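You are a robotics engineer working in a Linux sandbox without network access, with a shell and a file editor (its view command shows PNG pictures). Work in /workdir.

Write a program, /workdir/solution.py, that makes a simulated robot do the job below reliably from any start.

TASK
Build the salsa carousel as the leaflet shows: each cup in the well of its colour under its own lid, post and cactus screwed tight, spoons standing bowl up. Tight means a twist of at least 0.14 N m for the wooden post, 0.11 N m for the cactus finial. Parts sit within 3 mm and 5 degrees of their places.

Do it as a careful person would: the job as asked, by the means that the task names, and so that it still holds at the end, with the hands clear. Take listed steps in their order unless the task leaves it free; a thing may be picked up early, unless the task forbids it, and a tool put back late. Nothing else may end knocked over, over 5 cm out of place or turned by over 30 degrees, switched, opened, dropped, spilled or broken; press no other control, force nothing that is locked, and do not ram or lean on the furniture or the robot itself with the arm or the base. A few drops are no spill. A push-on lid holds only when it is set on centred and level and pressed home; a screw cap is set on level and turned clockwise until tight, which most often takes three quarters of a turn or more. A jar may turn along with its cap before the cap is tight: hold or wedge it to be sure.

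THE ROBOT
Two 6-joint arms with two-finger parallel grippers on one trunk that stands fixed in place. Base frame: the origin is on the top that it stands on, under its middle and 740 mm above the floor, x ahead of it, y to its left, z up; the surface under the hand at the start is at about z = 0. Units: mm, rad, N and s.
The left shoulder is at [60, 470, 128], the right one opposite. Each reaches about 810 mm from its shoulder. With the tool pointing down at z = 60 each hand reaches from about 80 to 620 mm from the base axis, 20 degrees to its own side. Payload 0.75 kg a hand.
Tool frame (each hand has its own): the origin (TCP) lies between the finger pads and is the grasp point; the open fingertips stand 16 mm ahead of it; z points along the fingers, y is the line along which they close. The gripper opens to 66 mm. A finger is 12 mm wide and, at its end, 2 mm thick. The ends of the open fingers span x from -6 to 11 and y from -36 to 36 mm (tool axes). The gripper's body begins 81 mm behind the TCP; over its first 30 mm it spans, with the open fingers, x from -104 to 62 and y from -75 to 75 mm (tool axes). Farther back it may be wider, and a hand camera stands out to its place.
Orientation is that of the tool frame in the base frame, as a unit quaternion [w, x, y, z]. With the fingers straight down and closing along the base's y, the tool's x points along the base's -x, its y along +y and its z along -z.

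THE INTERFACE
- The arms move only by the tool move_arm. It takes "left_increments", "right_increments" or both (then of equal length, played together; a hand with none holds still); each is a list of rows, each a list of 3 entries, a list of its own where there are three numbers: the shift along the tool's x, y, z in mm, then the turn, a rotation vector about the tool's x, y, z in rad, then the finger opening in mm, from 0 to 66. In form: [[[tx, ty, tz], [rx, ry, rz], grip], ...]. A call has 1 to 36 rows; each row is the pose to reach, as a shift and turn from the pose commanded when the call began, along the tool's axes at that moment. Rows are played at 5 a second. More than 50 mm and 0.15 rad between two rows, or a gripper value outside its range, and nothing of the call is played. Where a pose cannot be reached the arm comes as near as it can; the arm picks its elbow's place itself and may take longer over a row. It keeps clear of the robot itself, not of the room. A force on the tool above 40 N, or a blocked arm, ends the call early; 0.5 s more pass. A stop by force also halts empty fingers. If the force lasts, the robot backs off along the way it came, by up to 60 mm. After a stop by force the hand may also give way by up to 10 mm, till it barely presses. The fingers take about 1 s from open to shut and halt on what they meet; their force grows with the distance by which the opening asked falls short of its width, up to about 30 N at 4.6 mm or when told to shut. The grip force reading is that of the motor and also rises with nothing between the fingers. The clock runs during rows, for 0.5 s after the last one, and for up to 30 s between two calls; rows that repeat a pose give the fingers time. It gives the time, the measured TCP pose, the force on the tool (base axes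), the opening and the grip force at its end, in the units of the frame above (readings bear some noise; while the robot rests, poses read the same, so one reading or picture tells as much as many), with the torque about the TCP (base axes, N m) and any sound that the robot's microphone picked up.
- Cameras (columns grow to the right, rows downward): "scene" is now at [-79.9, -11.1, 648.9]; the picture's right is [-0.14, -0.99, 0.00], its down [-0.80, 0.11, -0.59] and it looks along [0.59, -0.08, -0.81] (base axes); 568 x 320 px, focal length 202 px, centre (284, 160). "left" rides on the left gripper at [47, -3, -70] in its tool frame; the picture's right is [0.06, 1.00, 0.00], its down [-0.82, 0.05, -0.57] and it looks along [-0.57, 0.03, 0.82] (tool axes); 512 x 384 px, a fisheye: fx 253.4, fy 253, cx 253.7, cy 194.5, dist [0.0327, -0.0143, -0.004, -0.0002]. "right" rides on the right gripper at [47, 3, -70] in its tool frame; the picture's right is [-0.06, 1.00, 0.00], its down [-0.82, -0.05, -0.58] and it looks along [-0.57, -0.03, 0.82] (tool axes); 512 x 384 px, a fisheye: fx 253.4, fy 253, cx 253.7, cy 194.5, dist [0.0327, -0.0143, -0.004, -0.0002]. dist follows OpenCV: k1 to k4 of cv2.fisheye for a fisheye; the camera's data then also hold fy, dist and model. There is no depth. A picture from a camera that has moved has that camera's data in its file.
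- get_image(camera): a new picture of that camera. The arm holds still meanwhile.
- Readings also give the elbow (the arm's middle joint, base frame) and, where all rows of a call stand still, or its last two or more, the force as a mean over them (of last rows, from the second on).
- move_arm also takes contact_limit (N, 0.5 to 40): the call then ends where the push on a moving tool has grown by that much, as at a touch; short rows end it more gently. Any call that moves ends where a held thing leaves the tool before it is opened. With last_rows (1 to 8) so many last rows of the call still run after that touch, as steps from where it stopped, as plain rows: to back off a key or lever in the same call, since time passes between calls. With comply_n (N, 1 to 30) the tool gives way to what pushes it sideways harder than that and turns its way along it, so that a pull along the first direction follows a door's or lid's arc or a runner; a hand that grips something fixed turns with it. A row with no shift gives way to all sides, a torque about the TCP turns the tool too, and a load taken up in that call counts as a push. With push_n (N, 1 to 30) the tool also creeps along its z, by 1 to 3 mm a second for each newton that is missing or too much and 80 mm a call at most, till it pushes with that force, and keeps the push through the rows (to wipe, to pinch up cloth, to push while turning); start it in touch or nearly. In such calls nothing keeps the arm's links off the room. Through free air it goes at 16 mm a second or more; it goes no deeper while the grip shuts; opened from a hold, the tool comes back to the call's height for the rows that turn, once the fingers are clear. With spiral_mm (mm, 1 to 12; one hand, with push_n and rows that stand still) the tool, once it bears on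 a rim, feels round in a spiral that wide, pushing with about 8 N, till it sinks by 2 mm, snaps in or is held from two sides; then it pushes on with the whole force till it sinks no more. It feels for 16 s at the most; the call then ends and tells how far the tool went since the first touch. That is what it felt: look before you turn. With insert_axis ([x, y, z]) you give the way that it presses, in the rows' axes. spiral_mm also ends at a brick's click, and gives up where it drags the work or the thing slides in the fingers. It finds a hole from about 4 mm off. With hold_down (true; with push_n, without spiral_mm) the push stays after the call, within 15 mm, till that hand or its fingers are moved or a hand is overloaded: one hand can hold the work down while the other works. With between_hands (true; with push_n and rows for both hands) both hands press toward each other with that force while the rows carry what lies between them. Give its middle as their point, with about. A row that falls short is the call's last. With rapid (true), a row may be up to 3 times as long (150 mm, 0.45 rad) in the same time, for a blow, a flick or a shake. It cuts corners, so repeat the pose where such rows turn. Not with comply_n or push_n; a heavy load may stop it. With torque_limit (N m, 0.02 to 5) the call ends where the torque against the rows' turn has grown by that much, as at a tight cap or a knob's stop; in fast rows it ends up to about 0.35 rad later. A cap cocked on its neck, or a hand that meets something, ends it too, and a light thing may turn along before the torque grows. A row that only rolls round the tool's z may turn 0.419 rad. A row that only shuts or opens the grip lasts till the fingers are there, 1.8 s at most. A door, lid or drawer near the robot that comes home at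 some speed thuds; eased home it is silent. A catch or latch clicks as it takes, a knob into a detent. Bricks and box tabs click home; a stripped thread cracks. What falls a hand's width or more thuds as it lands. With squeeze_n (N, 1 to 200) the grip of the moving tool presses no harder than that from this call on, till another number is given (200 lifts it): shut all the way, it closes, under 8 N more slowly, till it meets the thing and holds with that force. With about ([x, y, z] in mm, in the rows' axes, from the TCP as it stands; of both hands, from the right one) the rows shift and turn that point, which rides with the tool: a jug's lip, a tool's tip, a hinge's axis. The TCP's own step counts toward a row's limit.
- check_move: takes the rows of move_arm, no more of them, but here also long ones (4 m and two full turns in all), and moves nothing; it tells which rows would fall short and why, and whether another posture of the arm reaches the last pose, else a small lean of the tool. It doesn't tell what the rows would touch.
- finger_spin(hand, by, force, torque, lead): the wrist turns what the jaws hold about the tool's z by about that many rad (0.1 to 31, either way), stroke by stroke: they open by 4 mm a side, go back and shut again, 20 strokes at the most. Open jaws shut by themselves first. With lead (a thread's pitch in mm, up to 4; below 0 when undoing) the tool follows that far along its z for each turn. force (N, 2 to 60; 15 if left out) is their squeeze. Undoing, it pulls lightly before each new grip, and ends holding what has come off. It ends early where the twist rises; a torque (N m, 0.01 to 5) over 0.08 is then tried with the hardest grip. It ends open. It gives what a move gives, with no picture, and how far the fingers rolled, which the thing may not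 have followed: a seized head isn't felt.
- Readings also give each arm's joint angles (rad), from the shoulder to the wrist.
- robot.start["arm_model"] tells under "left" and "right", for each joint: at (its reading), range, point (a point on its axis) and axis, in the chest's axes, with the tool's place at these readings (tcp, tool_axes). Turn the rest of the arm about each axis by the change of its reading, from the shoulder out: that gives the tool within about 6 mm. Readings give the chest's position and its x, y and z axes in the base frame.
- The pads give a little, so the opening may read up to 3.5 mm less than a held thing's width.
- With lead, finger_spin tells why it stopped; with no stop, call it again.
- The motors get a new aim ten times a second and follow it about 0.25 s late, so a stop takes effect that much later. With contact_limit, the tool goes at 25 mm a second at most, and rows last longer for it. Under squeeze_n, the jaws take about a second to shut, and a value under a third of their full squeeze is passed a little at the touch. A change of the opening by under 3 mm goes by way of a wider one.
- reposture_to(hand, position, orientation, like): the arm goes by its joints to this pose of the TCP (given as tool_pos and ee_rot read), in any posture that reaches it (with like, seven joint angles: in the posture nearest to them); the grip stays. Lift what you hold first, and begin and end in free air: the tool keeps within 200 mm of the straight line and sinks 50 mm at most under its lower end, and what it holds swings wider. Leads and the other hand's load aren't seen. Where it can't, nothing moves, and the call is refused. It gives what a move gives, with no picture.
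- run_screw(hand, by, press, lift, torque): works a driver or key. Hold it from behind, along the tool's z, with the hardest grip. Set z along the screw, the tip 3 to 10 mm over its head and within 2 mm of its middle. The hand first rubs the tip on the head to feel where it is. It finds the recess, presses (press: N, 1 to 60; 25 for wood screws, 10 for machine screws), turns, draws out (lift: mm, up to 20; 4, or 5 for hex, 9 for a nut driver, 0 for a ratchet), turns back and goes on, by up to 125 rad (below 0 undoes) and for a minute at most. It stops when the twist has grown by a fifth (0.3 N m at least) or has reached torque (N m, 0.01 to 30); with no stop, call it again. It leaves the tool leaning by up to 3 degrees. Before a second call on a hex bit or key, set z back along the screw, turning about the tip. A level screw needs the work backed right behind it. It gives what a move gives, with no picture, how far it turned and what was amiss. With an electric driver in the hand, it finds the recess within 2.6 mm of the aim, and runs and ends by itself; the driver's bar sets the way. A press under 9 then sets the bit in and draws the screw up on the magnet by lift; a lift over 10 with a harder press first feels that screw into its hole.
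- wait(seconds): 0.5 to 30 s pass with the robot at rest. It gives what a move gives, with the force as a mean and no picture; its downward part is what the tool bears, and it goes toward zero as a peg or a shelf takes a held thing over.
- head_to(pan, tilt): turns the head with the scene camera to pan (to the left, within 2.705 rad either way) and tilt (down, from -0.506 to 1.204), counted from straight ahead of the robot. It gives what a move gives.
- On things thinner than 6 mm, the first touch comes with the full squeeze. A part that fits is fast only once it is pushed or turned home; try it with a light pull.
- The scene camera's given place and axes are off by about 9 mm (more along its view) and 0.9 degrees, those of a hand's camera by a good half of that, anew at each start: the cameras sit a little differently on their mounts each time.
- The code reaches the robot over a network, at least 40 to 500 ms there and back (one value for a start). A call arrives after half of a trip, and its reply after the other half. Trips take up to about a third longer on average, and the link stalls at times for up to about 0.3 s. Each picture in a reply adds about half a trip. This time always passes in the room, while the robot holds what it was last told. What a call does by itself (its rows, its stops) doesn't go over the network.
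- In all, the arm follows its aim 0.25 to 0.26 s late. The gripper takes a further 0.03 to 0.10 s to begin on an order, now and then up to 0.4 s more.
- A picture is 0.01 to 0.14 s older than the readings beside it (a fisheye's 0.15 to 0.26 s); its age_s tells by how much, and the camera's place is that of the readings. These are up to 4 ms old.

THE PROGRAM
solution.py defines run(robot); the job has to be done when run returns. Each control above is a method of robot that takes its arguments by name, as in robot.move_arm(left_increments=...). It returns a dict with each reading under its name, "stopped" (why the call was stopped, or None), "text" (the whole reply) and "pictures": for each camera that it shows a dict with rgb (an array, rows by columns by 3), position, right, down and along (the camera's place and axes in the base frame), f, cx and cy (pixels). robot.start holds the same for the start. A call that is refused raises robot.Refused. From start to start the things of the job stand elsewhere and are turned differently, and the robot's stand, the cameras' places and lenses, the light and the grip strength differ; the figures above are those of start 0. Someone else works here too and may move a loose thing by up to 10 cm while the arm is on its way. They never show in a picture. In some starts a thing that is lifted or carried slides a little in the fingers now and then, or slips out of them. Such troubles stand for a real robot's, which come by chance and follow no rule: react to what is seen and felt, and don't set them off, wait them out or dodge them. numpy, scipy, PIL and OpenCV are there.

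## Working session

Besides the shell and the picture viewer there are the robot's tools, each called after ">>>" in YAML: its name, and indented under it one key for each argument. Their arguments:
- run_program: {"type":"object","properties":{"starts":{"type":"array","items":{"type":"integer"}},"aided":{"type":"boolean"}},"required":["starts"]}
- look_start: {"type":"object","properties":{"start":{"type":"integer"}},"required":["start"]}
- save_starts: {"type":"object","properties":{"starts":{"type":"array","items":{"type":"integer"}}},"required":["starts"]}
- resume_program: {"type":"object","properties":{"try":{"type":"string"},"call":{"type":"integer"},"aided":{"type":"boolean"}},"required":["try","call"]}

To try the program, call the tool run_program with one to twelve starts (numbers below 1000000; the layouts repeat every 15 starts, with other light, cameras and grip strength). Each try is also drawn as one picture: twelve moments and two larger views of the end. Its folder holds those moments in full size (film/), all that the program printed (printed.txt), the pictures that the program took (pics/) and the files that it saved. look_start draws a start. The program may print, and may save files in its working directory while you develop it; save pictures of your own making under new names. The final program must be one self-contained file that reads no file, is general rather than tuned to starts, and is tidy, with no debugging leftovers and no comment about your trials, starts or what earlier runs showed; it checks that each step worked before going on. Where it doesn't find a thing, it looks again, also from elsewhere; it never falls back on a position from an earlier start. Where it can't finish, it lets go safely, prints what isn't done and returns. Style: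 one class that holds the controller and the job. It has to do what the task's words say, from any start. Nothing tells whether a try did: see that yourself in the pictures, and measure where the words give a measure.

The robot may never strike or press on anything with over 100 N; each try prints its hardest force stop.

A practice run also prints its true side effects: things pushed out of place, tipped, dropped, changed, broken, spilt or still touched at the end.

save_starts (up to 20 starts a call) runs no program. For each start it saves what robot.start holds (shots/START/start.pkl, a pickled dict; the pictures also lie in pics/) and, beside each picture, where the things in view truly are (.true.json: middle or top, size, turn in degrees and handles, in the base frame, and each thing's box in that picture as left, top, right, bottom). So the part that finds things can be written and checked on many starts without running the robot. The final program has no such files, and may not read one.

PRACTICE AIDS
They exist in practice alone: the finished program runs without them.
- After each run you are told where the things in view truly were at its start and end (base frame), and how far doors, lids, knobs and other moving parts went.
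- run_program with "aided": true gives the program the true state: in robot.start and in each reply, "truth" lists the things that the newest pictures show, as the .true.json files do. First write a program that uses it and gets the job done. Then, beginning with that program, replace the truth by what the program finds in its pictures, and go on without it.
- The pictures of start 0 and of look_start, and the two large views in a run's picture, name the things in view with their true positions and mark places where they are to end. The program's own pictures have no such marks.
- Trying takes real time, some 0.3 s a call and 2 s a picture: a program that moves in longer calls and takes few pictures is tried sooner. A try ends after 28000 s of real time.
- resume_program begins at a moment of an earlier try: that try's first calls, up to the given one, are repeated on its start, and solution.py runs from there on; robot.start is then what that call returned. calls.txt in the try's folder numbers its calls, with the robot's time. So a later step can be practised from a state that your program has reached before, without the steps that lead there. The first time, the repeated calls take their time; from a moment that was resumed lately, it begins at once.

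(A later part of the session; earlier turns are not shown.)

```bash
cd /workdir/dev; ls -la; wc -l p*.py; cat build.py; cat p0_geom.py p1_shapes.py
```

```text
total 408
drwxr-xr-x 3 agent agent  4096 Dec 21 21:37 .
drwxr-xr-x 7 agent agent  4096 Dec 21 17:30 ..
-rw-r--r-- 1 agent agent  1890 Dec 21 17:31 base0.py
-rw-r--r-- 1 agent agent  1616 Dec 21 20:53 bench.py
-rw-r--r-- 1 agent agent   585 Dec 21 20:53 bsum.py
-rw-r--r-- 1 agent agent   521 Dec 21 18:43 build.py
-rw-r--r-- 1 agent agent  2721 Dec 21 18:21 calib.py
-rw-r--r-- 1 agent agent  2203 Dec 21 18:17 det1.py
-rw-r--r-- 1 agent agent  7274 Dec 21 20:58 devwrap.py
-rw-r--r-- 1 agent agent  4148 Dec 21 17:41 dv.py
-rw-r--r-- 1 agent agent   134 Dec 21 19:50 ed.py
-rw-r--r-- 1 agent agent  8013 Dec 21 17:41 eng.py
-rw-r--r-- 1 agent agent  1293 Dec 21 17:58 fing.py
-rw-r--r-- 1 agent agent  2988 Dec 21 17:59 fing2.py
-rw-r--r-- 1 agent agent  3098 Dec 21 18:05 fing3.py
-rw-r--r-- 1 agent agent  1668 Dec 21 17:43 fit2.py
-rw-r--r-- 1 agent agent  2024 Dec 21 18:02 fit3.py
-rw-r--r-- 1 agent agent  1589 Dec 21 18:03 fit4.py
-rw-r--r-- 1 agent agent   945 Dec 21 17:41 fit_tt.py
-rw-r--r-- 1 agent agent  5120 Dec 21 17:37 geo.py
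-rw-r--r-- 1 agent agent  2290 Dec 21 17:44 kin.py
-rw-r--r-- 1 agent agent 53272 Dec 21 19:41 layouts.pkl
-rw-r--r-- 1 agent agent 53272 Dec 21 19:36 layouts_old.pkl
-rw-r--r-- 1 agent agent  2235 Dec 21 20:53 lib.py
-rw-r--r-- 1 agent agent  1482 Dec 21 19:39 mk_layouts.py
-rw-r--r-- 1 agent agent  3028 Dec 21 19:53 mock.py
-rw-r--r-- 1 agent agent  1331 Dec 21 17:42 models0.py
-rw-r--r-- 1 agent agent  1209 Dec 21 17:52 mot.py
-rw-r--r-- 1 agent agent   815 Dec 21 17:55 mot2.py
drwxr-xr-x 2 agent agent  4096 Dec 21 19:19 old
-rw-r--r-- 1 agent agent  3251 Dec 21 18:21 old_p3_kin.py
-rw-r--r-- 1 agent agent   377 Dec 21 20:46 ovs.py
-rw-r--r-- 1 agent agent  2254 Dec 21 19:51 p0_geom.py
-rw-r--r-- 1 agent agent  6015 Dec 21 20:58 p1_shapes.py
-rw-r--r-- 1 agent agent 18236 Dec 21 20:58 p2_vision.py
-rw-r--r-- 1 agent agent  9385 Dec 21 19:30 p3_kin.py
-rw-r--r-- 1 agent agent  4723 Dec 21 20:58 p4_parts.py
-rw-r--r-- 1 agent agent 17150 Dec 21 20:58 p5_est.py
-rw-r--r-- 1 agent agent  9839 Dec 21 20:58 p6_move.py
-rw-r--r-- 1 agent agent 22960 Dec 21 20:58 p7_job.py
-rw-r--r-- 1 agent agent   298 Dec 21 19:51 s1.py
-rw-r--r-- 1 agent agent   234 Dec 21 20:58 s2.py
-rw-r--r-- 1 agent agent  4439 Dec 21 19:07 shape.py
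-rw-r--r-- 1 agent agent   928 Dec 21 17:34 sheet.py
-rw-r--r-- 1 agent agent  1903 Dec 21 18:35 t_cups.py
-rw-r--r-- 1 agent agent   727 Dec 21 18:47 t_fing.py
-rw-r--r-- 1 agent agent  1429 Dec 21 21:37 t_fr.py
-rw-r--r-- 1 agent agent   438 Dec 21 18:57 t_play.py
-rw-r--r-- 1 agent agent   731 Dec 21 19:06 t_replay.py
-rw-r--r-- 1 agent agent  1136 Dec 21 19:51 t_survey.py
-rw-r--r-- 1 agent agent   966 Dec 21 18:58 t_tau.py
-rw-r--r-- 1 agent agent   950 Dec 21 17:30 undist.py
   85 p0_geom.py
  103 p1_shapes.py
  320 p2_vision.py
  169 p3_kin.py
   84 p4_parts.py
  298 p5_est.py
  179 p6_move.py
  460 p7_job.py
 1698 total
import glob,sys,os
d=os.path.dirname(os.path.abspath(__file__))
src=''.join(open(f).read() for f in sorted(glob.glob(d+'/p[0-9]_*.py')))
if len(sys.argv)>1 and sys.argv[1]!='final':
    resume=None
    if len(sys.argv)>2: resume=glob.glob(f'/workdir/runs/{sys.argv[2]}*/ck_{int(sys.argv[3]):04d}.pkl')[0]
    src+=open(d+'/devwrap.py').read()+f'RESUME = {resume!r}\n'+open(f'{d}/{sys.argv[1]}.py').read()
compile(src,'solution.py','exec'); open('/workdir/solution.py','w').write(src); print(len(src.split('\n')),'lines')
"""Builds the salsa carousel with two arms, guided by the head and hand cameras."""
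from copy import copy
from itertools import combinations, islice, product
from types import SimpleNamespace

import cv2
import numpy as np
from scipy.linalg import block_diag
from scipy.spatial.transform import Rotation

# ---------------------------------------------------------------------------------------------
# Poses: 4 x 4 matrices in mm. A twist is (shift, rotation vector) about a given point.

UP = np.array([0.0, 0.0, 1.0])


def pose(position=(0, 0, 0), rotation=None):
    matrix = np.eye(4)
    matrix[:3, 3] = position
    if rotation is not None:
        matrix[:3, :3] = rotation
    return matrix


def turn(vector):
    return cv2.Rodrigues(np.asarray(vector, float).reshape(3, 1))[0]


def turn_vector(rotation):
    return Rotation.from_matrix(rotation).as_rotvec()


def turn_z(angle):
    return turn([0, 0, angle])


def rotation_of(columns):
    u, _, vt = np.linalg.svd(np.asarray(columns, float))
    return u @ vt


def inverse(matrix):
    return pose(-matrix[:3, :3].T @ matrix[:3, 3], matrix[:3, :3].T)


def apply(matrix, points):
    return np.asarray(points, float) @ matrix[:3, :3].T + matrix[:3, 3]


def twisted(matrix, twist, about=None):
    about = matrix[:3, 3] if about is None else about
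    rotation = turn(twist[3:])
    return pose(about + rotation @ (matrix[:3, 3] - about) + twist[:3], rotation @ matrix[:3, :3])


def twist_between(start, end):
    return np.r_[end[:3, 3] - start[:3, 3], turn_vector(end[:3, :3] @ start[:3, :3].T)]


def unit(vector):
    vector = np.asarray(vector, float)
    return vector / (np.linalg.norm(vector, axis=-1, keepdims=True) + 1e-12)


def align(source, target):
    """The smallest rotation that takes one direction to another."""
    axis = np.cross(source, target)
    return turn(unit(axis) * np.arctan2(np.linalg.norm(axis), np.dot(source, target)))


def wrap(angle, period=2 * np.pi):
    return (angle + period / 2) % period - period / 2


def heading(vector):
    return np.arctan2(vector[1], vector[0])


def level(angle):
    return np.array([np.cos(angle), np.sin(angle), 0.0])


def skew(v):
    return np.array([[0, -v[2], v[1]], [v[2], 0, -v[0]], [-v[1], v[0], 0.0]])


# ---------------------------------------------------------------------------------------------
# Shapes of the parts, made of turned pieces and slabs. They serve both vision and planning.

COLOURS = dict(
    table=(170, 170, 170), red=(180, 80, 72), yellow=(215, 170, 70), green=(80, 132, 88), blue=(72, 100, 152),
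    wood=(155, 105, 73), pine=(195, 158, 112), hole=(45, 28, 15), brass=(215, 175, 70), bronze=(115, 72, 20),
    white=(242, 238, 232), shade=(80, 72, 62), iron=(68, 66, 64), steel=(170, 170, 172), cream=(170, 163, 145),
    glaze=(128, 118, 102), teal=(55, 150, 140), paper=(215, 212, 200), print=(110, 75, 45), ivory=(222, 215, 194),
    mixed=(150, 145, 130))
MATERIAL = {name: number for number, name in enumerate(COLOURS)}
WELL_COLOURS = ("yellow", "blue", "green", "red")
WELLS = [67.3 * level(np.pi / 4 + k * np.pi / 2) + 10 * UP for k in range(4)]
SOCKETS = [pose(86.3 * level(k * np.pi / 2) + 10 * UP, turn_z((k + 1) * np.pi / 2)) for k in range(4)]
RACK_HOLES = [pose((x, 0, 8)) for x in (-75, -25, 25, 75)]
SIDEWAYS = turn([0, np.pi / 2, 0])


def lathe(profile, position=(0, 0, 0), rotation=None):
    """A turned piece. Each entry is (radius, height), with the material where a new one begins."""
    outline = np.array([entry[:2] for entry in profile], float)
    names = []
    for entry in profile[:-1]:
        names.append(entry[2] if len(entry) > 2 else names[-1])
    radius, middle = outline[:, 0].max(), (outline[:, 1].min() + outline[:, 1].max()) / 2
    return SimpleNamespace(
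        outline=outline - [0, middle], material=np.array([MATERIAL[name] for name in names]),
        pose=pose(position, rotation) @ pose(middle * UP), half=np.array([radius, radius, np.ptp(outline[:, 1]) / 2]))


def rod(radius, low, high, material, position=(0, 0, 0), rotation=None):
    return lathe([(0, low, material), (radius, low), (radius, high), (0, high)], position, rotation)


def slab(size, material, position, rotation=None):
    return SimpleNamespace(outline=None, material=MATERIAL[material], pose=pose(position, rotation),
                           half=np.array(size) / 2)


def rim_points(piece):
    """Points round the two ends and the waist of a piece."""
    if piece.outline is None:
        return apply(piece.pose, np.array(list(product((-1, 1), repeat=3))) * piece.half)
    count = int(np.clip(piece.half[0] / 2, 8, 48))
    circle = np.array([level(angle) for angle in np.arange(count) * 2 * np.pi / count])
    heights = np.linspace(-1, 1, 2 + int(piece.half[2] / 8))
    return apply(piece.pose, np.vstack([(circle + height * UP) * piece.half for height in heights]))


def make_body(*pieces):
    points = np.vstack([rim_points(piece) for piece in pieces])
    middle = (points.min(0) + points.max(0)) / 2
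    return SimpleNamespace(pieces=pieces, points=points, middle=middle,
                           bound=np.linalg.norm(points - middle, axis=1).max() + 1)


def turntable_body():
    wells = [lathe([(28, 0, colour), (28, 4.4), (23.7, 4.4), (23.25, 0)], place)
             for colour, place in zip(WELL_COLOURS, WELLS)]
    sockets = [lathe([(10.5, 0, "bronze"), (10.5, 23.4, "brass"), (7.5, 23.4), (5.9, 21.5, "hole"), (5.9, 0)],
                     place[:3, 3]) for place in SOCKETS]
    return make_body(lathe([(6.4, 0, "wood"), (105, 0), (105, 10), (18, 10)]),
                     lathe([(18, 10, "wood"), (18, 34), (6.4, 34, "hole"), (6.4, 10), (6.4, 0)]), *wells, *sockets)


def cup_body(colour):
    return make_body(lathe([(0, 0, colour), (21.7, 0), (21.7, 5), (26, 12), (27.7, 21, "mixed"), (27.7, 28, "cream"),
                            (27.7, 37.2, colour), (28.2, 44), (26.2, 46), (24, 44.8, "glaze"), (23, 25),
                            (18.55, 2.6, "shade"), (0, 2.6)]))


def lid_body(colour):
    return make_body(lathe([(0, 0, "ivory"), (21, 0), (22.8, 6, colour), (27.8, 6), (27.8, 8.3), (7, 13)]),
                     lathe([(7, 13, colour), (7, 26.5), (5.5, 28), (0, 28)]))


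def cactus_body():
    limbs = [lathe([(0, 29, "green"), (5, 33), (5, 50), (3, 52.5), (0, 52.5)], (x, 0, 0)) for x in (-18.7, 18.7)]
    return make_body(lathe([(3, 6, "hole"), (3, 0, "brass"), (11, 0, "bronze"), (11, 11.5, "brass"), (7.8, 11.5)]),
                     lathe([(7.8, 11.5, "green"), (7.8, 58.3), (6.3, 61.1), (3.8, 62.3), (0, 62.3)]), *limbs,
                     lathe([(0, -20, "green"), (5, -14), (5, 14), (0, 20)], (0, 0, 30), SIDEWAYS))


def leaflet_body():
    lean = turn([0, 0.5, 0])
    pictures = [(150, 215, 33, "iron"), (50, 208, 33, "shade"), (-50, 223, 34, "print"), (-150, 212, 34, "mixed"),
                (150, 128, 30, "mixed"), (50, 128, 30, "mixed"), (-55, 125, 27, "mixed"), (-150, 122, 24, "mixed"),
                (150, 36, 24, "mixed"), (22, 42, 35, "print"), (-126, 45, 34, "print")]
    return make_body(slab((8, 420, 310), "paper", lean @ [4, 0, 155], lean),
                     *[rod(radius, -0.5, 0, colour, lean @ [0, y, z], lean @ SIDEWAYS)
                       for y, z, radius, colour in pictures])


FOOT = make_body(lathe([(0, 0, "iron"), (70, 0), (70, 7), (30, 14), (6, 14)]),
                 lathe([(6, 14, "steel"), (6, 64), (4, 65), (4, 76), (3, 77), (0, 77)]))
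RING = make_body(lathe([(6.4, 0, "white"), (27, 0, "glaze"), (27, 8, "white"), (6.4, 8, "shade"), (6.4, 0)]))
COLLAR = make_body(lathe([(6.4, 0, "brass"), (14, 0, "bronze"), (14, 8, "brass"), (6.4, 8, "hole"), (6.4, 0)]))
POST = make_body(lathe([(4, 8, "hole"), (4, 0, "brass"), (11.5, 0, "bronze"), (11.5, 12, "wood"), (11.5, 74.5),
                        (2.9, 74.5)]), lathe([(2.9, 74.5, "steel"), (2.9, 83), (0, 83)]))
SPOON = make_body(lathe([(0, 0, "teal"), (4, 0), (5.4, 2), (5.4, 66), (4, 70), (2, 70)]), rod(2, 70, 84, "mixed"),
                  *[rod(11.5, -4, 4, "mixed", (0, 0, z), turn([-np.pi / 2, 0, 0])) for z in (95, 105)])
RACK = make_body(slab((200, 56, 30), "pine", (0, 0, 15)))
PEG_BLOCK = make_body(slab((140, 56, 15), "pine", (0, 0, 7.5)), *[rod(3, 15, 27, "pine", (x, 0, 0)) for x in (-36, 36)])
```

```bash
cd /workdir/dev; cat p2_vision.py p3_kin.py
```

```text
# ---------------------------------------------------------------------------------------------
# Vision. Things are found by matching drawn templates, and measured by fitting their edges.
# A scene is a list of (body, pose).

OPPONENT = np.array([[0.25, 0.25, 0.25], [0.71, -0.71, 0], [0.41, 0.41, -0.82]], np.float32)
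RGB = np.array(list(COLOURS.values()), np.float32)
TABLE_LOW, TABLE_HIGH = np.array([-40, -620]), np.array([660, 650])


def tint(rgb):
    """Log brightness and two hues that hardly change with the light."""
    total = rgb.sum(-1, keepdims=True) + 40
    return np.concatenate([0.2 * np.log(total), rgb @ OPPONENT[1:].T * 2 / total], -1).astype(np.float32)


TINTS = tint(RGB) - tint(RGB[0])


def make_view(picture):
    rgb = np.asarray(picture["rgb"]).astype(np.float32)
    axes = rotation_of(np.stack([picture["right"], picture["down"], picture["along"]], 1))
    dist = picture["dist"] if picture.get("model") == "fisheye" else None
    unlit = cv2.morphologyEx((cv2.blur(rgb, (5, 5)).max(2) < 9).astype(np.uint8), cv2.MORPH_OPEN, np.ones((9, 9)))
    return SimpleNamespace(
        pose=pose(picture["position"], axes), rgb=rgb, dist=dist, blind=cv2.dilate(unlit, np.ones((11, 11))) > 0,
        focal=np.array([picture["f"], picture.get("fy", picture["f"])]), centre=np.array([picture["cx"], picture["cy"]]))


def fisheye_stretch(dist, angle):
    square = angle * angle
    return 1 + square * (dist[0] + square * (dist[1] + square * (dist[2] + square * dist[3])))


def project(view, points):
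    local = (points - view.pose[:3, 3]) @ view.pose[:3, :3]
    if view.dist is None:
        return view.centre + view.focal * local[..., :2] / np.maximum(local[..., 2:], 1e-3)
    radius = np.hypot(local[..., :1], local[..., 1:2]) + 1e-9
    angle = np.minimum(np.arctan2(radius, local[..., 2:]), 1.6)
    return view.centre + view.focal * local[..., :2] / radius * angle * fisheye_stretch(view.dist, angle)


def rays(view, pixels):
    plane = (np.asarray(pixels, float) - view.centre) / view.focal
    radius = np.hypot(plane[..., :1], plane[..., 1:]) + 1e-12
    angle = np.arctan(radius) if view.dist is None else np.minimum(radius, 1.6)
    for _ in range(0 if view.dist is None else 3):
        angle = np.minimum(radius / fisheye_stretch(view.dist, angle), 1.6)
    return np.concatenate([plane * np.sin(angle) / radius, np.cos(angle)], -1) @ view.pose[:3, :3].T


def at_height(view, pixels, height):
    direction, eye = rays(view, pixels), view.pose[:3, 3]
    return eye + direction * (height - eye[2]) / np.minimum(direction[..., 2:], -1e-3)


def on_table(points):
    return ((points[..., :2] > TABLE_LOW) & (points[..., :2] < TABLE_HIGH)).all(-1)


def pixel_grid(left, top, columns, rows, step):
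    return np.stack(np.meshgrid(left + step * np.arange(columns), top + step * np.arange(rows)), -1)


def visible(view, pixels):
    rows, columns = view.blind.shape
    x, y = pixels[..., 0], pixels[..., 1]
    blind = view.blind[np.clip(y, 0, rows - 1).astype(int), np.clip(x, 0, columns - 1).astype(int)]
    return (x > 2) & (x < columns - 3) & (y > 2) & (y < rows - 3) & ~blind


def blind_out(view, points, margin):
    """Leaves the hull of these points out of every measurement."""
    ahead = points[(points - view.pose[:3, 3]) @ view.pose[:3, 2] > 5]
    if len(ahead) > 2:
        mask = np.zeros(view.blind.shape, np.uint8)
        hull = cv2.convexHull(np.clip(project(view, ahead), -3000, 3000).round().astype(np.int32))
        view.blind = view.blind | (cv2.dilate(cv2.fillConvexPoly(mask, hull, 1), np.ones((2 * margin + 1,) * 2)) > 0)


def develop(view):
    """Evens out the light and the colour cast, taking the bare table as grey."""
    small, (rows, columns) = view.rgb[2::4, 2::4], view.blind.shape
    places, hue = at_height(view, pixel_grid(2, 2, small.shape[1], small.shape[0], 4), 0), tint(small)
    bare = on_table(places) & ~view.blind[2::4, 2::4] & (np.hypot(hue[..., 1], hue[..., 2]) < 0.12)
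    if bare.sum() < 100:
        bare = ~view.blind[2::4, 2::4]
    bare &= small.sum(2) > 0.55 * np.percentile(small.sum(2)[bare], 70)
    view.rgb = view.rgb * (RGB[0] / np.maximum(np.median(small[bare], 0), 20))
    view.image, hue = view.rgb @ OPPONENT.T, tint(view.rgb[2::4, 2::4])
    weight = (bare & (np.hypot(hue[..., 1], hue[..., 2]) < 0.05)).astype(np.float32)
    _, patches, details, _ = cv2.connectedComponentsWithStats(cv2.erode(weight, np.ones((2, 2))).astype(np.uint8))
    wide = (patches > 0) & (details[patches, cv2.CC_STAT_AREA] > 60)
    view.table = cv2.convexHull(np.vstack([places[wide][:, :2], view.pose[:2, 3]]).astype(np.float32))
    ground = cv2.GaussianBlur((hue - tint(RGB[0])) * weight[..., None], (0, 0), 5)
    ground /= cv2.GaussianBlur(weight, (0, 0), 5)[..., None] + 0.02
    view.tint = (tint(view.rgb) - tint(RGB[0]) - cv2.resize(ground, (columns, rows))) * ~view.blind[..., None]
    smooth = cv2.GaussianBlur(view.image, (0, 0), 1.0)
    view.slope = np.stack(np.gradient(smooth, axis=(1, 0)), 2) * ~view.blind[..., None, None]


def off_table(view, point):
    """How far a point lies outside the table, as the picture shows it."""
    return max(-cv2.pointPolygonTest(view.table, (float(point[0]), float(point[1])), True), 0)


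def hit_piece(piece, origin, directions):
    """Distance along each ray to the piece and the material there, in the piece's frame."""
    with np.errstate(all="ignore"):
        if piece.outline is None:
            planes = np.stack([(-piece.half - origin) / directions, (piece.half - origin) / directions])
            enter, leave = planes.min(0).max(1), planes.max(0).min(1)
            return np.where((enter < leave) & (enter > 0), enter, np.inf), np.full(len(enter), piece.material)
        (r0, z0), (r1, z1), rise = piece.outline[:-1].T, piece.outline[1:].T, directions[:, 2:]
        slope = (r1 - r0) / np.where(z0 == z1, 1, z1 - z0)
        radius = r0 + slope * (origin[2] - z0)
        flat, across = (directions[:, :2] ** 2).sum(1)[:, None], (directions[:, :2] @ origin[:2])[:, None]
        a, b = flat - (slope * rise) ** 2, across - radius * slope * rise
        root = np.sqrt(b * b - a * (origin[:2] @ origin[:2] - radius ** 2))
        depth = np.full(a.shape, np.inf)
        for t in ((-b - root) / a, (-b + root) / a):
            height = origin[2] + t * rise
            depth = np.where((t > 0) & (t < depth) & ((height - z0) * (height - z1) <= 0), t, depth)
        t = (z0 - origin[2]) / rise
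        r = np.sqrt(origin[:2] @ origin[:2] + 2 * t * across + t * t * flat)
        depth = np.where(z0 == z1, np.where((t > 0) & ((r - r0) * (r - r1) <= 0), t, np.inf), depth)
    return depth.min(1), piece.material[depth.argmin(1)]


def cast(view, pixels, scene):
    """The material, the number of the body and its distance at each pixel."""
    eye, directions = view.pose[:3, 3], rays(view, pixels.reshape(-1, 2))
    depth = np.full(len(directions), np.inf)
    material, owner = np.zeros(len(depth), int), np.full(len(depth), -1)

    def passing(chosen, centre, radius):
        offset = centre - eye
        return chosen[offset @ offset - (directions[chosen] @ offset) ** 2 < radius ** 2]

    for number, (body, where) in enumerate(scene):
        near = passing(np.arange(len(depth)), apply(where, body.middle), body.bound)
        for piece in body.pieces if len(near) else ():
            frame = where @ piece.pose
            hits = passing(near, frame[:3, 3], np.linalg.norm(piece.half))
            if len(hits):
                found, made_of = hit_piece(piece, (eye - frame[:3, 3]) @ frame[:3, :3], directions[hits] @ frame[:3, :3])
                closer = found < depth[hits]
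                hits = hits[closer]
                depth[hits], material[hits], owner[hits] = found[closer], made_of[closer], number
    return [array.reshape(pixels.shape[:-1]) for array in (material, owner, depth)]


def line_points(start, end, step):
    count = int(np.clip(np.linalg.norm(end - start) / step + 0.7, 1, 60))
    return start + ((np.arange(count) + 0.5) / count)[:, None] * (end - start), np.tile(unit(end - start), (count, 1))


def piece_contour(piece, eye, step):
    """Runs of points, with their tangents, where a piece may show an edge."""
    if piece.outline is None:
        corners = np.array(list(product((-1, 1), repeat=3)))
        return [line_points(a * piece.half, b * piece.half, step)
                for a, b in combinations(corners, 2) if (a != b).sum() == 1]
    runs = []
    for radius, height in piece.outline[piece.outline[:, 0] > 0]:
        angles = np.linspace(0, 2 * np.pi, int(np.clip(2 * np.pi * radius / step, 12, 160)), endpoint=False)
        outward = np.stack([np.cos(angles), np.sin(angles), 0 * angles], 1)
        runs.append((radius * outward + height * UP, outward[:, [1, 0, 2]] * [-1, 1, 0]))
    for (r0, z0), (r1, z1) in zip(piece.outline[:-1], piece.outline[1:]):
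        cosine = (r0 + (r1 - r0) * (eye[2] - z0) / (z1 - z0)) / (np.hypot(*eye[:2]) + 1e-9) if z0 != z1 else 1
        for side in (-1, 1) if abs(cosine) < 1 else ():
            outward = level(heading(eye) + side * np.arccos(cosine))
            runs.append(line_points(r0 * outward + z0 * UP, r1 * outward + z1 * UP, step))
    return runs


def edge_normals(view, points, tangents):
    pixels = project(view, points)
    along = unit(project(view, points + 0.05 * tangents) - pixels)
    return pixels, along[:, ::-1] * [1, -1]


def body_edges(view, body, where, others):
    """The edges that a body should show, each with the step in colour across it."""
    eye, points, tangents = view.pose[:3, 3], [], []
    step = min(np.linalg.norm(apply(where, body.middle) - eye) * 4 / view.focal[0], body.bound / 6)
    for piece in body.pieces:
        for run, along in piece_contour(piece, apply(inverse(where @ piece.pose), eye), step):
            points.append(apply(piece.pose, run))
            tangents.append(along @ piece.pose[:3, :3].T)
    points = np.vstack(points)
    pixels, normals = edge_normals(view, apply(where, points), np.vstack(tangents) @ where[:3, :3].T)
    seen = visible(view, pixels)
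    points, pixels, normals = points[seen], pixels[seen], normals[seen]
    material, owner, depth = cast(view, np.stack([pixels - 0.15 * normals, pixels + 0.15 * normals]),
                                  [(body, where), *others])
    contrast = (RGB[material[1]] - RGB[material[0]]) @ OPPONENT.T
    distance = np.linalg.norm(apply(where, points) - eye, axis=1)
    real = ((np.linalg.norm(contrast, axis=1) > 18) & (material != MATERIAL["mixed"]).all(0)
            & (np.where(owner == 0, depth, np.inf).min(0) < np.inf) & (depth.min(0) > distance - 6))
    return SimpleNamespace(points=points[real], normals=normals[real], contrast=unit(contrast[real]))


def edge_strength(slope, contrast):
    """How much of a slope is the expected one. A shadow may hide the step in brightness, but not that in hue."""
    hue = contrast[..., 1:]
    strengths = [np.maximum((seen * wanted).sum(-1), 0) ** 2 / (np.linalg.norm(seen, axis=-1) + 1e-6) for seen, wanted in (
        (slope, contrast), (slope[..., 1:], unit(hue) * (np.linalg.norm(hue, axis=-1, keepdims=True) > 0.5)))]
    return np.maximum(strengths[0], 1.1 * strengths[1])


def seek_edges(view, pixels, edges, reach):
    """How far along each normal the likeliest edge lies, and how strong it is."""
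    pitch = 0.5 if reach < 5 else 1.0
    offsets = np.arange(-reach - 2 * pitch, reach + 2.01 * pitch, pitch)
    line = pixels[:, None] + offsets[None, :, None] * edges.normals[:, None]
    profile = 0
    for aside in (-1, 0, 1):
        where = (line + aside * (edges.normals[:, None, ::-1] * [-1, 1])).astype(np.float32)
        profile = profile + cv2.remap(view.image, where, None, cv2.INTER_CUBIC, borderMode=cv2.BORDER_REPLICATE) / 3
    slope = (profile[:, 2:] - profile[:, :-2]) / (2 * pitch)
    strength = edge_strength(slope, edges.contrast[:, None])
    before, at, after = strength[:, :-2], strength[:, 1:-1], strength[:, 2:]
    score = at * ((at >= after) & (at > before) & visible(view, line[:, 2:-2])) * np.exp(-0.5 * (offsets[2:-2] / reach) ** 2)
    best = np.arange(len(pixels)), score.argmax(1)
    curve = np.minimum(before[best] - 2 * at[best] + after[best], -1e-6)
    return offsets[2:-2][best[1]] + 0.5 * pitch * np.clip((before[best] - after[best]) / curve, -1, 1), score[best]


def pixel_jacobian(view, points, about):
    """The pixels of some points, and how a twist about a point moves them."""
    pixels = project(view, points)
    shift = np.stack([project(view, points + 0.01 * axis) - pixels for axis in np.eye(3)], 2) * 100
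    return pixels, np.concatenate([shift, np.cross((points - about)[:, None], shift)], 2)


def best_shift(view, pixels, edges, spread):
    """The shift in the picture, likely under this spread, at which the edges show best."""
    reach = int(min(3 * np.sqrt(spread.diagonal().max()), 44) / 2) + 1
    shifts = pixel_grid(-2 * reach, -2 * reach, 2 * reach + 1, 2 * reach + 1, 2).reshape(-1, 2)
    few = slice(None, None, len(pixels) // 90 + 1)
    spots = np.clip(pixels[few].round().astype(int) + shifts[:, None], 0, np.array(view.blind.shape[::-1]) - 1)
    slope = np.einsum("snac,na->snc", view.slope[spots[..., 1], spots[..., 0]], edges.normals[few].astype(np.float32))
    match = edge_strength(slope, edges.contrast[few])
    match /= match + 5
    return shifts[np.argmax(match.mean(1) - 0.006 * (shifts @ np.linalg.inv(spread) * shifts).sum(1))]


def fit_pose(view, find_edges, where, spread, coarse=(7,)):
    """Fits a pose, known to within this covariance of its twist, to the edges in the picture.

    Gives the pose, the information that the picture holds on it, and the share of edges that showed.
    """
    first, edges, prior = where, find_edges(where), np.linalg.inv(spread)
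    result = SimpleNamespace(pose=where, information=None, share=0.0)
    if len(edges.points) < 12:
        return result
    pixels, jacobian = pixel_jacobian(view, apply(where, edges.points), where[:3, 3])
    mean = jacobian.mean(0)
    blur, reaches = mean @ spread @ mean.T + 0.25 * np.eye(2), (4, 2.5, 2)
    if blur.diagonal().max() > 3:
        where = twisted(where, spread @ mean.T @ np.linalg.solve(blur, best_shift(view, pixels, edges, blur)))
        reaches = (*coarse, *reaches)
    for reach in reaches:
        if reach > 2 and where is not first:
            edges = find_edges(where)
        if len(edges.points) < 12:
            return result
        pixels = project(view, apply(where, edges.points))
        offsets, strength = seek_edges(view, pixels, edges, reach)
        target, trust = pixels + offsets[:, None] * edges.normals, np.clip(strength / 3 - 1, 0, 1)
        for scale in (reach / 2, reach / 3, reach / 4):
            pixels, jacobian = pixel_jacobian(view, apply(where, edges.points), where[:3, 3])
            jacobian, miss = np.einsum("na,nak->nk", edges.normals, jacobian), ((target - pixels) * edges.normals).sum(1)
            weight = trust / (1 + (miss / scale) ** 2) / (2 * scale) ** 2
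            information, pull = jacobian.T @ (jacobian * weight[:, None]), jacobian.T @ (weight * miss)
            step = np.linalg.solve(information + prior, pull - prior @ twist_between(first, where))
            where = twisted(where, step)
    return SimpleNamespace(pose=where, information=information, pull=pull - information @ step,
                           share=np.mean((trust > 0.5) & (abs(miss) < 1.2)))


def colour_spots(view, colour, size, height, count):
    """Places on the table, at this height, that show the most of a colour."""
    wanted = TINTS[MATERIAL[colour]]
    along = view.tint @ wanted / (wanted @ wanted)
    astray = np.linalg.norm(view.tint - along[..., None] * wanted, axis=2) / np.linalg.norm(wanted)
    likeness = (np.clip(np.minimum(along, 1) - 1.5 * astray, 0, 1) * ~view.blind).astype(np.float32)
    columns, rows = (TABLE_HIGH - TABLE_LOW) // 3
    grid = np.dstack([pixel_grid(*TABLE_LOW, columns, rows, 3), np.full((rows, columns), height)])
    plan = cv2.remap(likeness, project(view, grid).astype(np.float32), None, cv2.INTER_LINEAR)
    plan = cv2.GaussianBlur(plan, (0, 0), size / 6)
    peaks = (plan == cv2.dilate(plan, np.ones((int(size / 3) * 2 + 1,) * 2))) & (plan > 0.02)
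    return [spot for spot in grid[peaks][np.argsort(-plan[peaks])] if off_table(view, spot) < 20][:count]


def match_template(view, scene, reach):
    """Slides a drawing of the scene over the picture, up to reach mm. Gives the best score and shift."""
    body, where = scene[0]
    centre = apply(where, body.middle)
    corners = project(view, np.vstack([apply(place, shape.points) for shape, place in scene]))
    step = max(1, int(np.ptp(corners, axis=0).max() / 30))
    if step > 14:
        return 0.0, np.zeros(3)
    left, top = np.floor(corners.min(0)) - 5 * step
    columns, rows = (np.ptp(corners, axis=0) / step).astype(int) + 11
    material, owner, _ = cast(view, pixel_grid(left - step / 4, top - step / 4, 2 * columns, 2 * rows, step / 2), scene)
    drawing = cv2.GaussianBlur(cv2.resize(TINTS[material], (columns, rows), interpolation=cv2.INTER_AREA), (0, 0), 0.6)
    support = sum(cv2.dilate((owner[::2, ::2] >= 0).astype(np.float32), np.ones((size, size))) for size in (5, 11)) / 2
    slack = int(np.clip(reach * view.focal[0] / np.linalg.norm(centre - view.pose[:3, 3]) / step, 2, 40))
    fine = pixel_grid(left - (slack + 0.25) * step, top - (slack + 0.25) * step,
                      2 * (columns + 2 * slack), 2 * (rows + 2 * slack), step / 2).astype(np.float32)
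    patch, shown = (cv2.resize(layer, None, fx=0.5, fy=0.5, interpolation=cv2.INTER_AREA) for layer in (
        cv2.remap(view.tint, fine, None, cv2.INTER_LINEAR), visible(view, fine).astype(np.float32)))
    energy = (cv2.matchTemplate((patch ** 2).sum(2) * shown, support, cv2.TM_CCORR)
              + cv2.matchTemplate(0.4 + 0.6 * shown, (drawing ** 2).sum(2), cv2.TM_CCORR))
    score = 2 * cv2.matchTemplate(patch * shown[..., None], drawing, cv2.TM_CCORR) / (energy + 1e-6)
    _, best, _, spot = cv2.minMaxLoc(score)
    return best, at_height(view, project(view, centre) + (np.array(spot) - slack) * step, centre[2]) - centre

# ---------------------------------------------------------------------------------------------
# Arm kinematics. An error vector describes how the true arm differs from the one that is read.

JOINTS = [0, 1, 3, 4, 5, 6]
OFFSETS, SAG, BASE, LINKS, WRIST, DRIFT = (
    slice(0, 6), slice(6, 9), slice(9, 15), slice(15, 21), slice(21, 27), slice(27, 33))
DRIFT_SIGMA = np.r_[[0.4] * 3, [0.002] * 3]
ERROR_SIGMA = np.r_[0.015, 0.02, 0.02, 0.045, 0.045, 0.045, [0.008] * 3, 5, 5, 3, [0.008] * 3, [2.0] * 6,
                    1, 1, 2, [0.005] * 3, DRIFT_SIGMA]
NO_ERROR = np.zeros(len(ERROR_SIGMA))
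STRIDE = np.repeat([36.0, 0.13], 3)  # The usual shift and turn of one row.
DOWN = np.diag([-1.0, 1.0, -1.0])


def make_chain(model, chest):
    """The arm with all its joints at zero, where it stands straight up."""
    chain = SimpleNamespace(
        points=np.array(model["point"], float)[JOINTS] + chest, axes=unit(np.array(model["axis"], float)[JOINTS]),
        tool=pose(np.array(model["tcp"]) + chest, rotation_of(np.array(model["tool_axes"]).T)),
        limits=np.array(model["range"])[JOINTS])
    chain.tool, chain.points, chain.axes = forward(chain, -np.array(model["at"])[JOINTS])
    return chain


def forward(chain, joints, error=NO_ERROR):
    """Tool pose, joint points and joint axes at these joint angles."""
    angles, shoulder = joints + error[OFFSETS], chain.points[1]
    upper, fore = np.sin(joints[1]), np.sin(joints[1] + joints[2])
    angles[[1, 2, 4]] += error[SAG] * [upper + fore, fore, np.sin(joints[1] + joints[2] + joints[4])]
    rotation = turn(error[BASE][3:])
    shift = error[BASE][:3] + shoulder - rotation @ shoulder
    points, axes = np.empty((6, 3)), np.empty((6, 3))
    for j in range(6):
        if j in (2, 3):
            shift = shift + rotation @ error[LINKS][3 * j - 6:3 * j - 3]
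        points[j], axes[j] = rotation @ chain.points[j] + shift, rotation @ chain.axes[j]
        rotation = rotation @ turn(chain.axes[j] * angles[j])
        shift = points[j] - rotation @ chain.points[j]
    tool = pose(shift, rotation) @ chain.tool @ pose(error[WRIST][:3], turn(error[WRIST][3:]))
    return twisted(tool, error[DRIFT]), points, axes


def ideal_joints(chain, target):
    """Joint angles of a flawless arm, elbow up and wrist bent down, or None out of reach."""
    shoulder, elbow, wrist = chain.points[[1, 2, 4]]
    upper, fore = np.linalg.norm(elbow - shoulder), np.linalg.norm(wrist - elbow)
    reach = apply(target @ inverse(chain.tool), wrist) - shoulder
    bend = (reach @ reach - upper ** 2 - fore ** 2) / (2 * upper * fore)
    if abs(bend) >= 1:
        return None
    bend = np.arccos(bend)
    lean = np.arctan2(np.hypot(*reach[:2]), reach[2]) - np.arctan2(fore * np.sin(bend), upper + fore * np.cos(bend))
    hand = (turn_z(heading(reach)) @ turn([0, lean + bend, 0])).T @ target[:3, :3] @ chain.tool[:3, :3].T
    crook = np.arctan2(*(elbow - shoulder)[[0, 2]])
    sense = np.sign(chain.axes[:, 2])
    return np.array([sense[0] * heading(reach), lean - crook, bend + crook, sense[3] * heading(hand[:, 2]),
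                     np.arccos(np.clip(hand[2, 2], -1, 1)), sense[5] * np.arctan2(hand[2, 1], -hand[2, 0])])


def solve_joints(chain, target, error=NO_ERROR, rounds=3):
    """Joint readings at which the true tool is at the target, or None."""
    aim, joints = target, ideal_joints(chain, target)
    for _ in range(rounds):
        if joints is None:
            return None
        aim = aim @ inverse(forward(chain, joints, error)[0]) @ target
        joints = ideal_joints(chain, aim)
    inside = joints is not None and (joints > chain.limits[:, 0] + 0.03).all() and (joints < chain.limits[:, 1] - 0.03).all()
    return joints if inside and joints[2] > 0.36 and joints[4] > 0.2 else None


def friction_lag(joints):
    """How far friction holds each joint behind its command. At the shoulder that grows with the reach."""
    reach = 305 * np.sin(joints[1] + 0.2) + 300 * np.sin(joints[1] + joints[2])
    return np.array([1.6, 2 + 0.023 * abs(reach), 7.3, 1.6, 2.5, 1.6]) / 1000


def refine_joints(chain, joints, tool, joint_sigma, turn_sigma):
    """Sharpens rounded joint readings by a reading of the tool's pose."""
    expected, points, axes = forward(chain, joints)
    jacobian = np.hstack([np.cross(axes, expected[:3, 3] - points), axes]).T
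    noise = np.diag(np.repeat([0.1, turn_sigma], 3) ** 2) / joint_sigma ** 2
    return joints + jacobian.T @ np.linalg.solve(jacobian @ jacobian.T + noise, twist_between(expected, tool))


def error_jacobian(chain, joints, error):
    tool = forward(chain, joints, error)[0]
    return np.stack([twist_between(tool, forward(chain, joints, error + step)[0]) / step.max()
                     for step in np.diag(ERROR_SIGMA * 1e-3)], 1)


def strides(start, end, stride=STRIDE):
    return np.linalg.norm((twist_between(start, end) / stride).reshape(2, 3), axis=1).max()


def eased(length):
    """Fractions of a way that is this many full steps long, starting and ending gently."""
    time = np.linspace(0, 1, int(np.ceil(1.25 * length + min(length, 1.0))) + 1)[1:]
    return np.where(time < 0.2, time ** 2 / 0.32, np.where(time > 0.8, 1 - (1 - time) ** 2 / 0.32, (time - 0.1) / 0.8))


# ---------------------------------------------------------------------------------------------
# The gripper's shape, and clearances.

PAD = np.array([3.7, 0.0, 13.0])  # Where a thing is held: the middle of the pads, just behind their tips.
MAX_OPENING = 66.0
FINGER_OUTLINE = [((8.7, 1.67, 16), (19.4, 25.4, -38), 22), ((-1.2, 0, 16), (-27, 7.1, -55), 26),
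                  ((8.7, 0, 16), (-1.2, 0, 16), 8), ((2.3, 1.8, -2.2), (-16.2, 7, -54), 16),
                  ((2.3, 1.8, -2.2), (10.4, 5.9, -42.5), 10)]
FINGER_HULLS = [[(8.7, 0, 16), (-1.2, 0, 16), (8.7, 1.7, 16), (-30, 7.5, -63), (19.4, 25.4, -38), (19.4, 5, -38),
                 (15, 26, -63)],
                [(x, y, z) for x, z in ((20, -40), (28, -46), (31, -54), (28, -62), (22, -81), (-35, -81), (-30, -63))
                 for y in (6.5, 29)]]
FINGER = np.array([(x, y, 16 - back, 0.05 * back) for back in (0, 4, 8, 13, 19, 26, 34, 43, 54, 66, 80)
                   for x in np.linspace(-1.2 - 0.36 * back, 8.7 + (0.2 if back < 55 else 0.3) * back, 3)
                   for y in (0.1 * back, min(1.7 + 0.44 * back, 29))])
PALM = np.array([(x, y, z, 16) for x in np.linspace(-94, 52, 8) for y in np.linspace(-65, 65, 7)
                 for z in (-91, -120, -150) if z == -91 or x in (-94, 52) or abs(y) == 65]
                + [(47, 0, -76, 18), (0, 0, -190, 50)])
MAST = make_body(rod(52, 0, 45, "iron"), rod(28, 0, 400, "iron", (5, 0, 30), turn([0, -0.36, 0])))
ARM_BASE = make_body(rod(108, 0, 20, "iron"), rod(72, 20, 90, "iron"), rod(55, 90, 170, "iron"),
                     slab((110, 110, 80), "iron", (-130, 0, 40)))
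HAND = make_body(slab((170, 150, 80), "iron", (-21, 0, -121)), slab((60, 120, 97), "iron", (0, 0, -32)),
                 rod(50, -240, -160, "iron"))
LINK = make_body(rod(42, -40, 345, "iron"))
TABLE = make_body(slab((2000, 2000, 20), "table", (0, 0, -10)))


def on_fingers(points, opening):
    """Points on one shut finger, repeated on both fingers at this opening."""
    points = np.array(points, float)
    points[:, 1] += opening / 2
    mirrored = points.copy()
    mirrored[:, 1] *= -1
    return [points, mirrored]


def finger_edges(view, tool, opening):
    runs = [(start + np.linspace(0.05, 0.75, count)[:, None] * np.subtract(end, start), np.subtract(end, start))
            for start, end, count in FINGER_OUTLINE]
    points = np.vstack(on_fingers(np.vstack([run for run, _ in runs]), opening))
    tangents = np.vstack(on_fingers(np.vstack([np.tile(unit(along), (len(run), 1)) for run, along in runs]), 0))
    inside = np.repeat(np.vstack(on_fingers([(-1, 4.9, -33)], opening)), len(points) // 2, 0)
    pixels, normals = edge_normals(view, apply(tool, points), tangents @ tool[:3, :3].T)
    normals *= np.sign(((pixels - project(view, apply(tool, inside))) * normals).sum(1))[:, None]
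    return SimpleNamespace(points=points, normals=normals, contrast=np.tile([1.0, 0, 0], (len(points), 1)))


def hand_balls(opening):
    """Balls (x, y, z, radius) that fill the gripper."""
    return np.vstack([*on_fingers(FINGER, min(opening, MAX_OPENING)), PALM])


def make_solids(scene):
    pieces = [(piece, where @ piece.pose) for body, where in scene for piece in body.pieces]
    return SimpleNamespace(frames=np.array([frame for _, frame in pieces]), half=np.array([p.half for p, _ in pieces]),
                           turned=np.array([piece.outline is not None for piece, _ in pieces]))


def distances(solids, points):
    """The distance from each point to the nearest solid, where that is under 60 mm."""
    centres, reach = solids.frames[:, :3, 3], np.einsum("mij,mj->mi", abs(solids.frames[:, :3, :3]), solids.half) + 60
    near = ((centres + reach > points.min(0)) & (centres - reach < points.max(0))).all(1)
    local = abs((points - centres[near, None]) @ solids.frames[near, :3, :3])
    beyond, turned = local - solids.half[near, None], solids.turned[near]
    beyond[turned, :, 0] = np.hypot(local[turned, :, 0], local[turned, :, 1]) - solids.half[near][turned, :1]
    beyond[turned, :, 1] = -1e3
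    return (np.linalg.norm(np.maximum(beyond, 0), axis=2) + np.minimum(beyond.max(2), 0)).min(0, initial=60)
```

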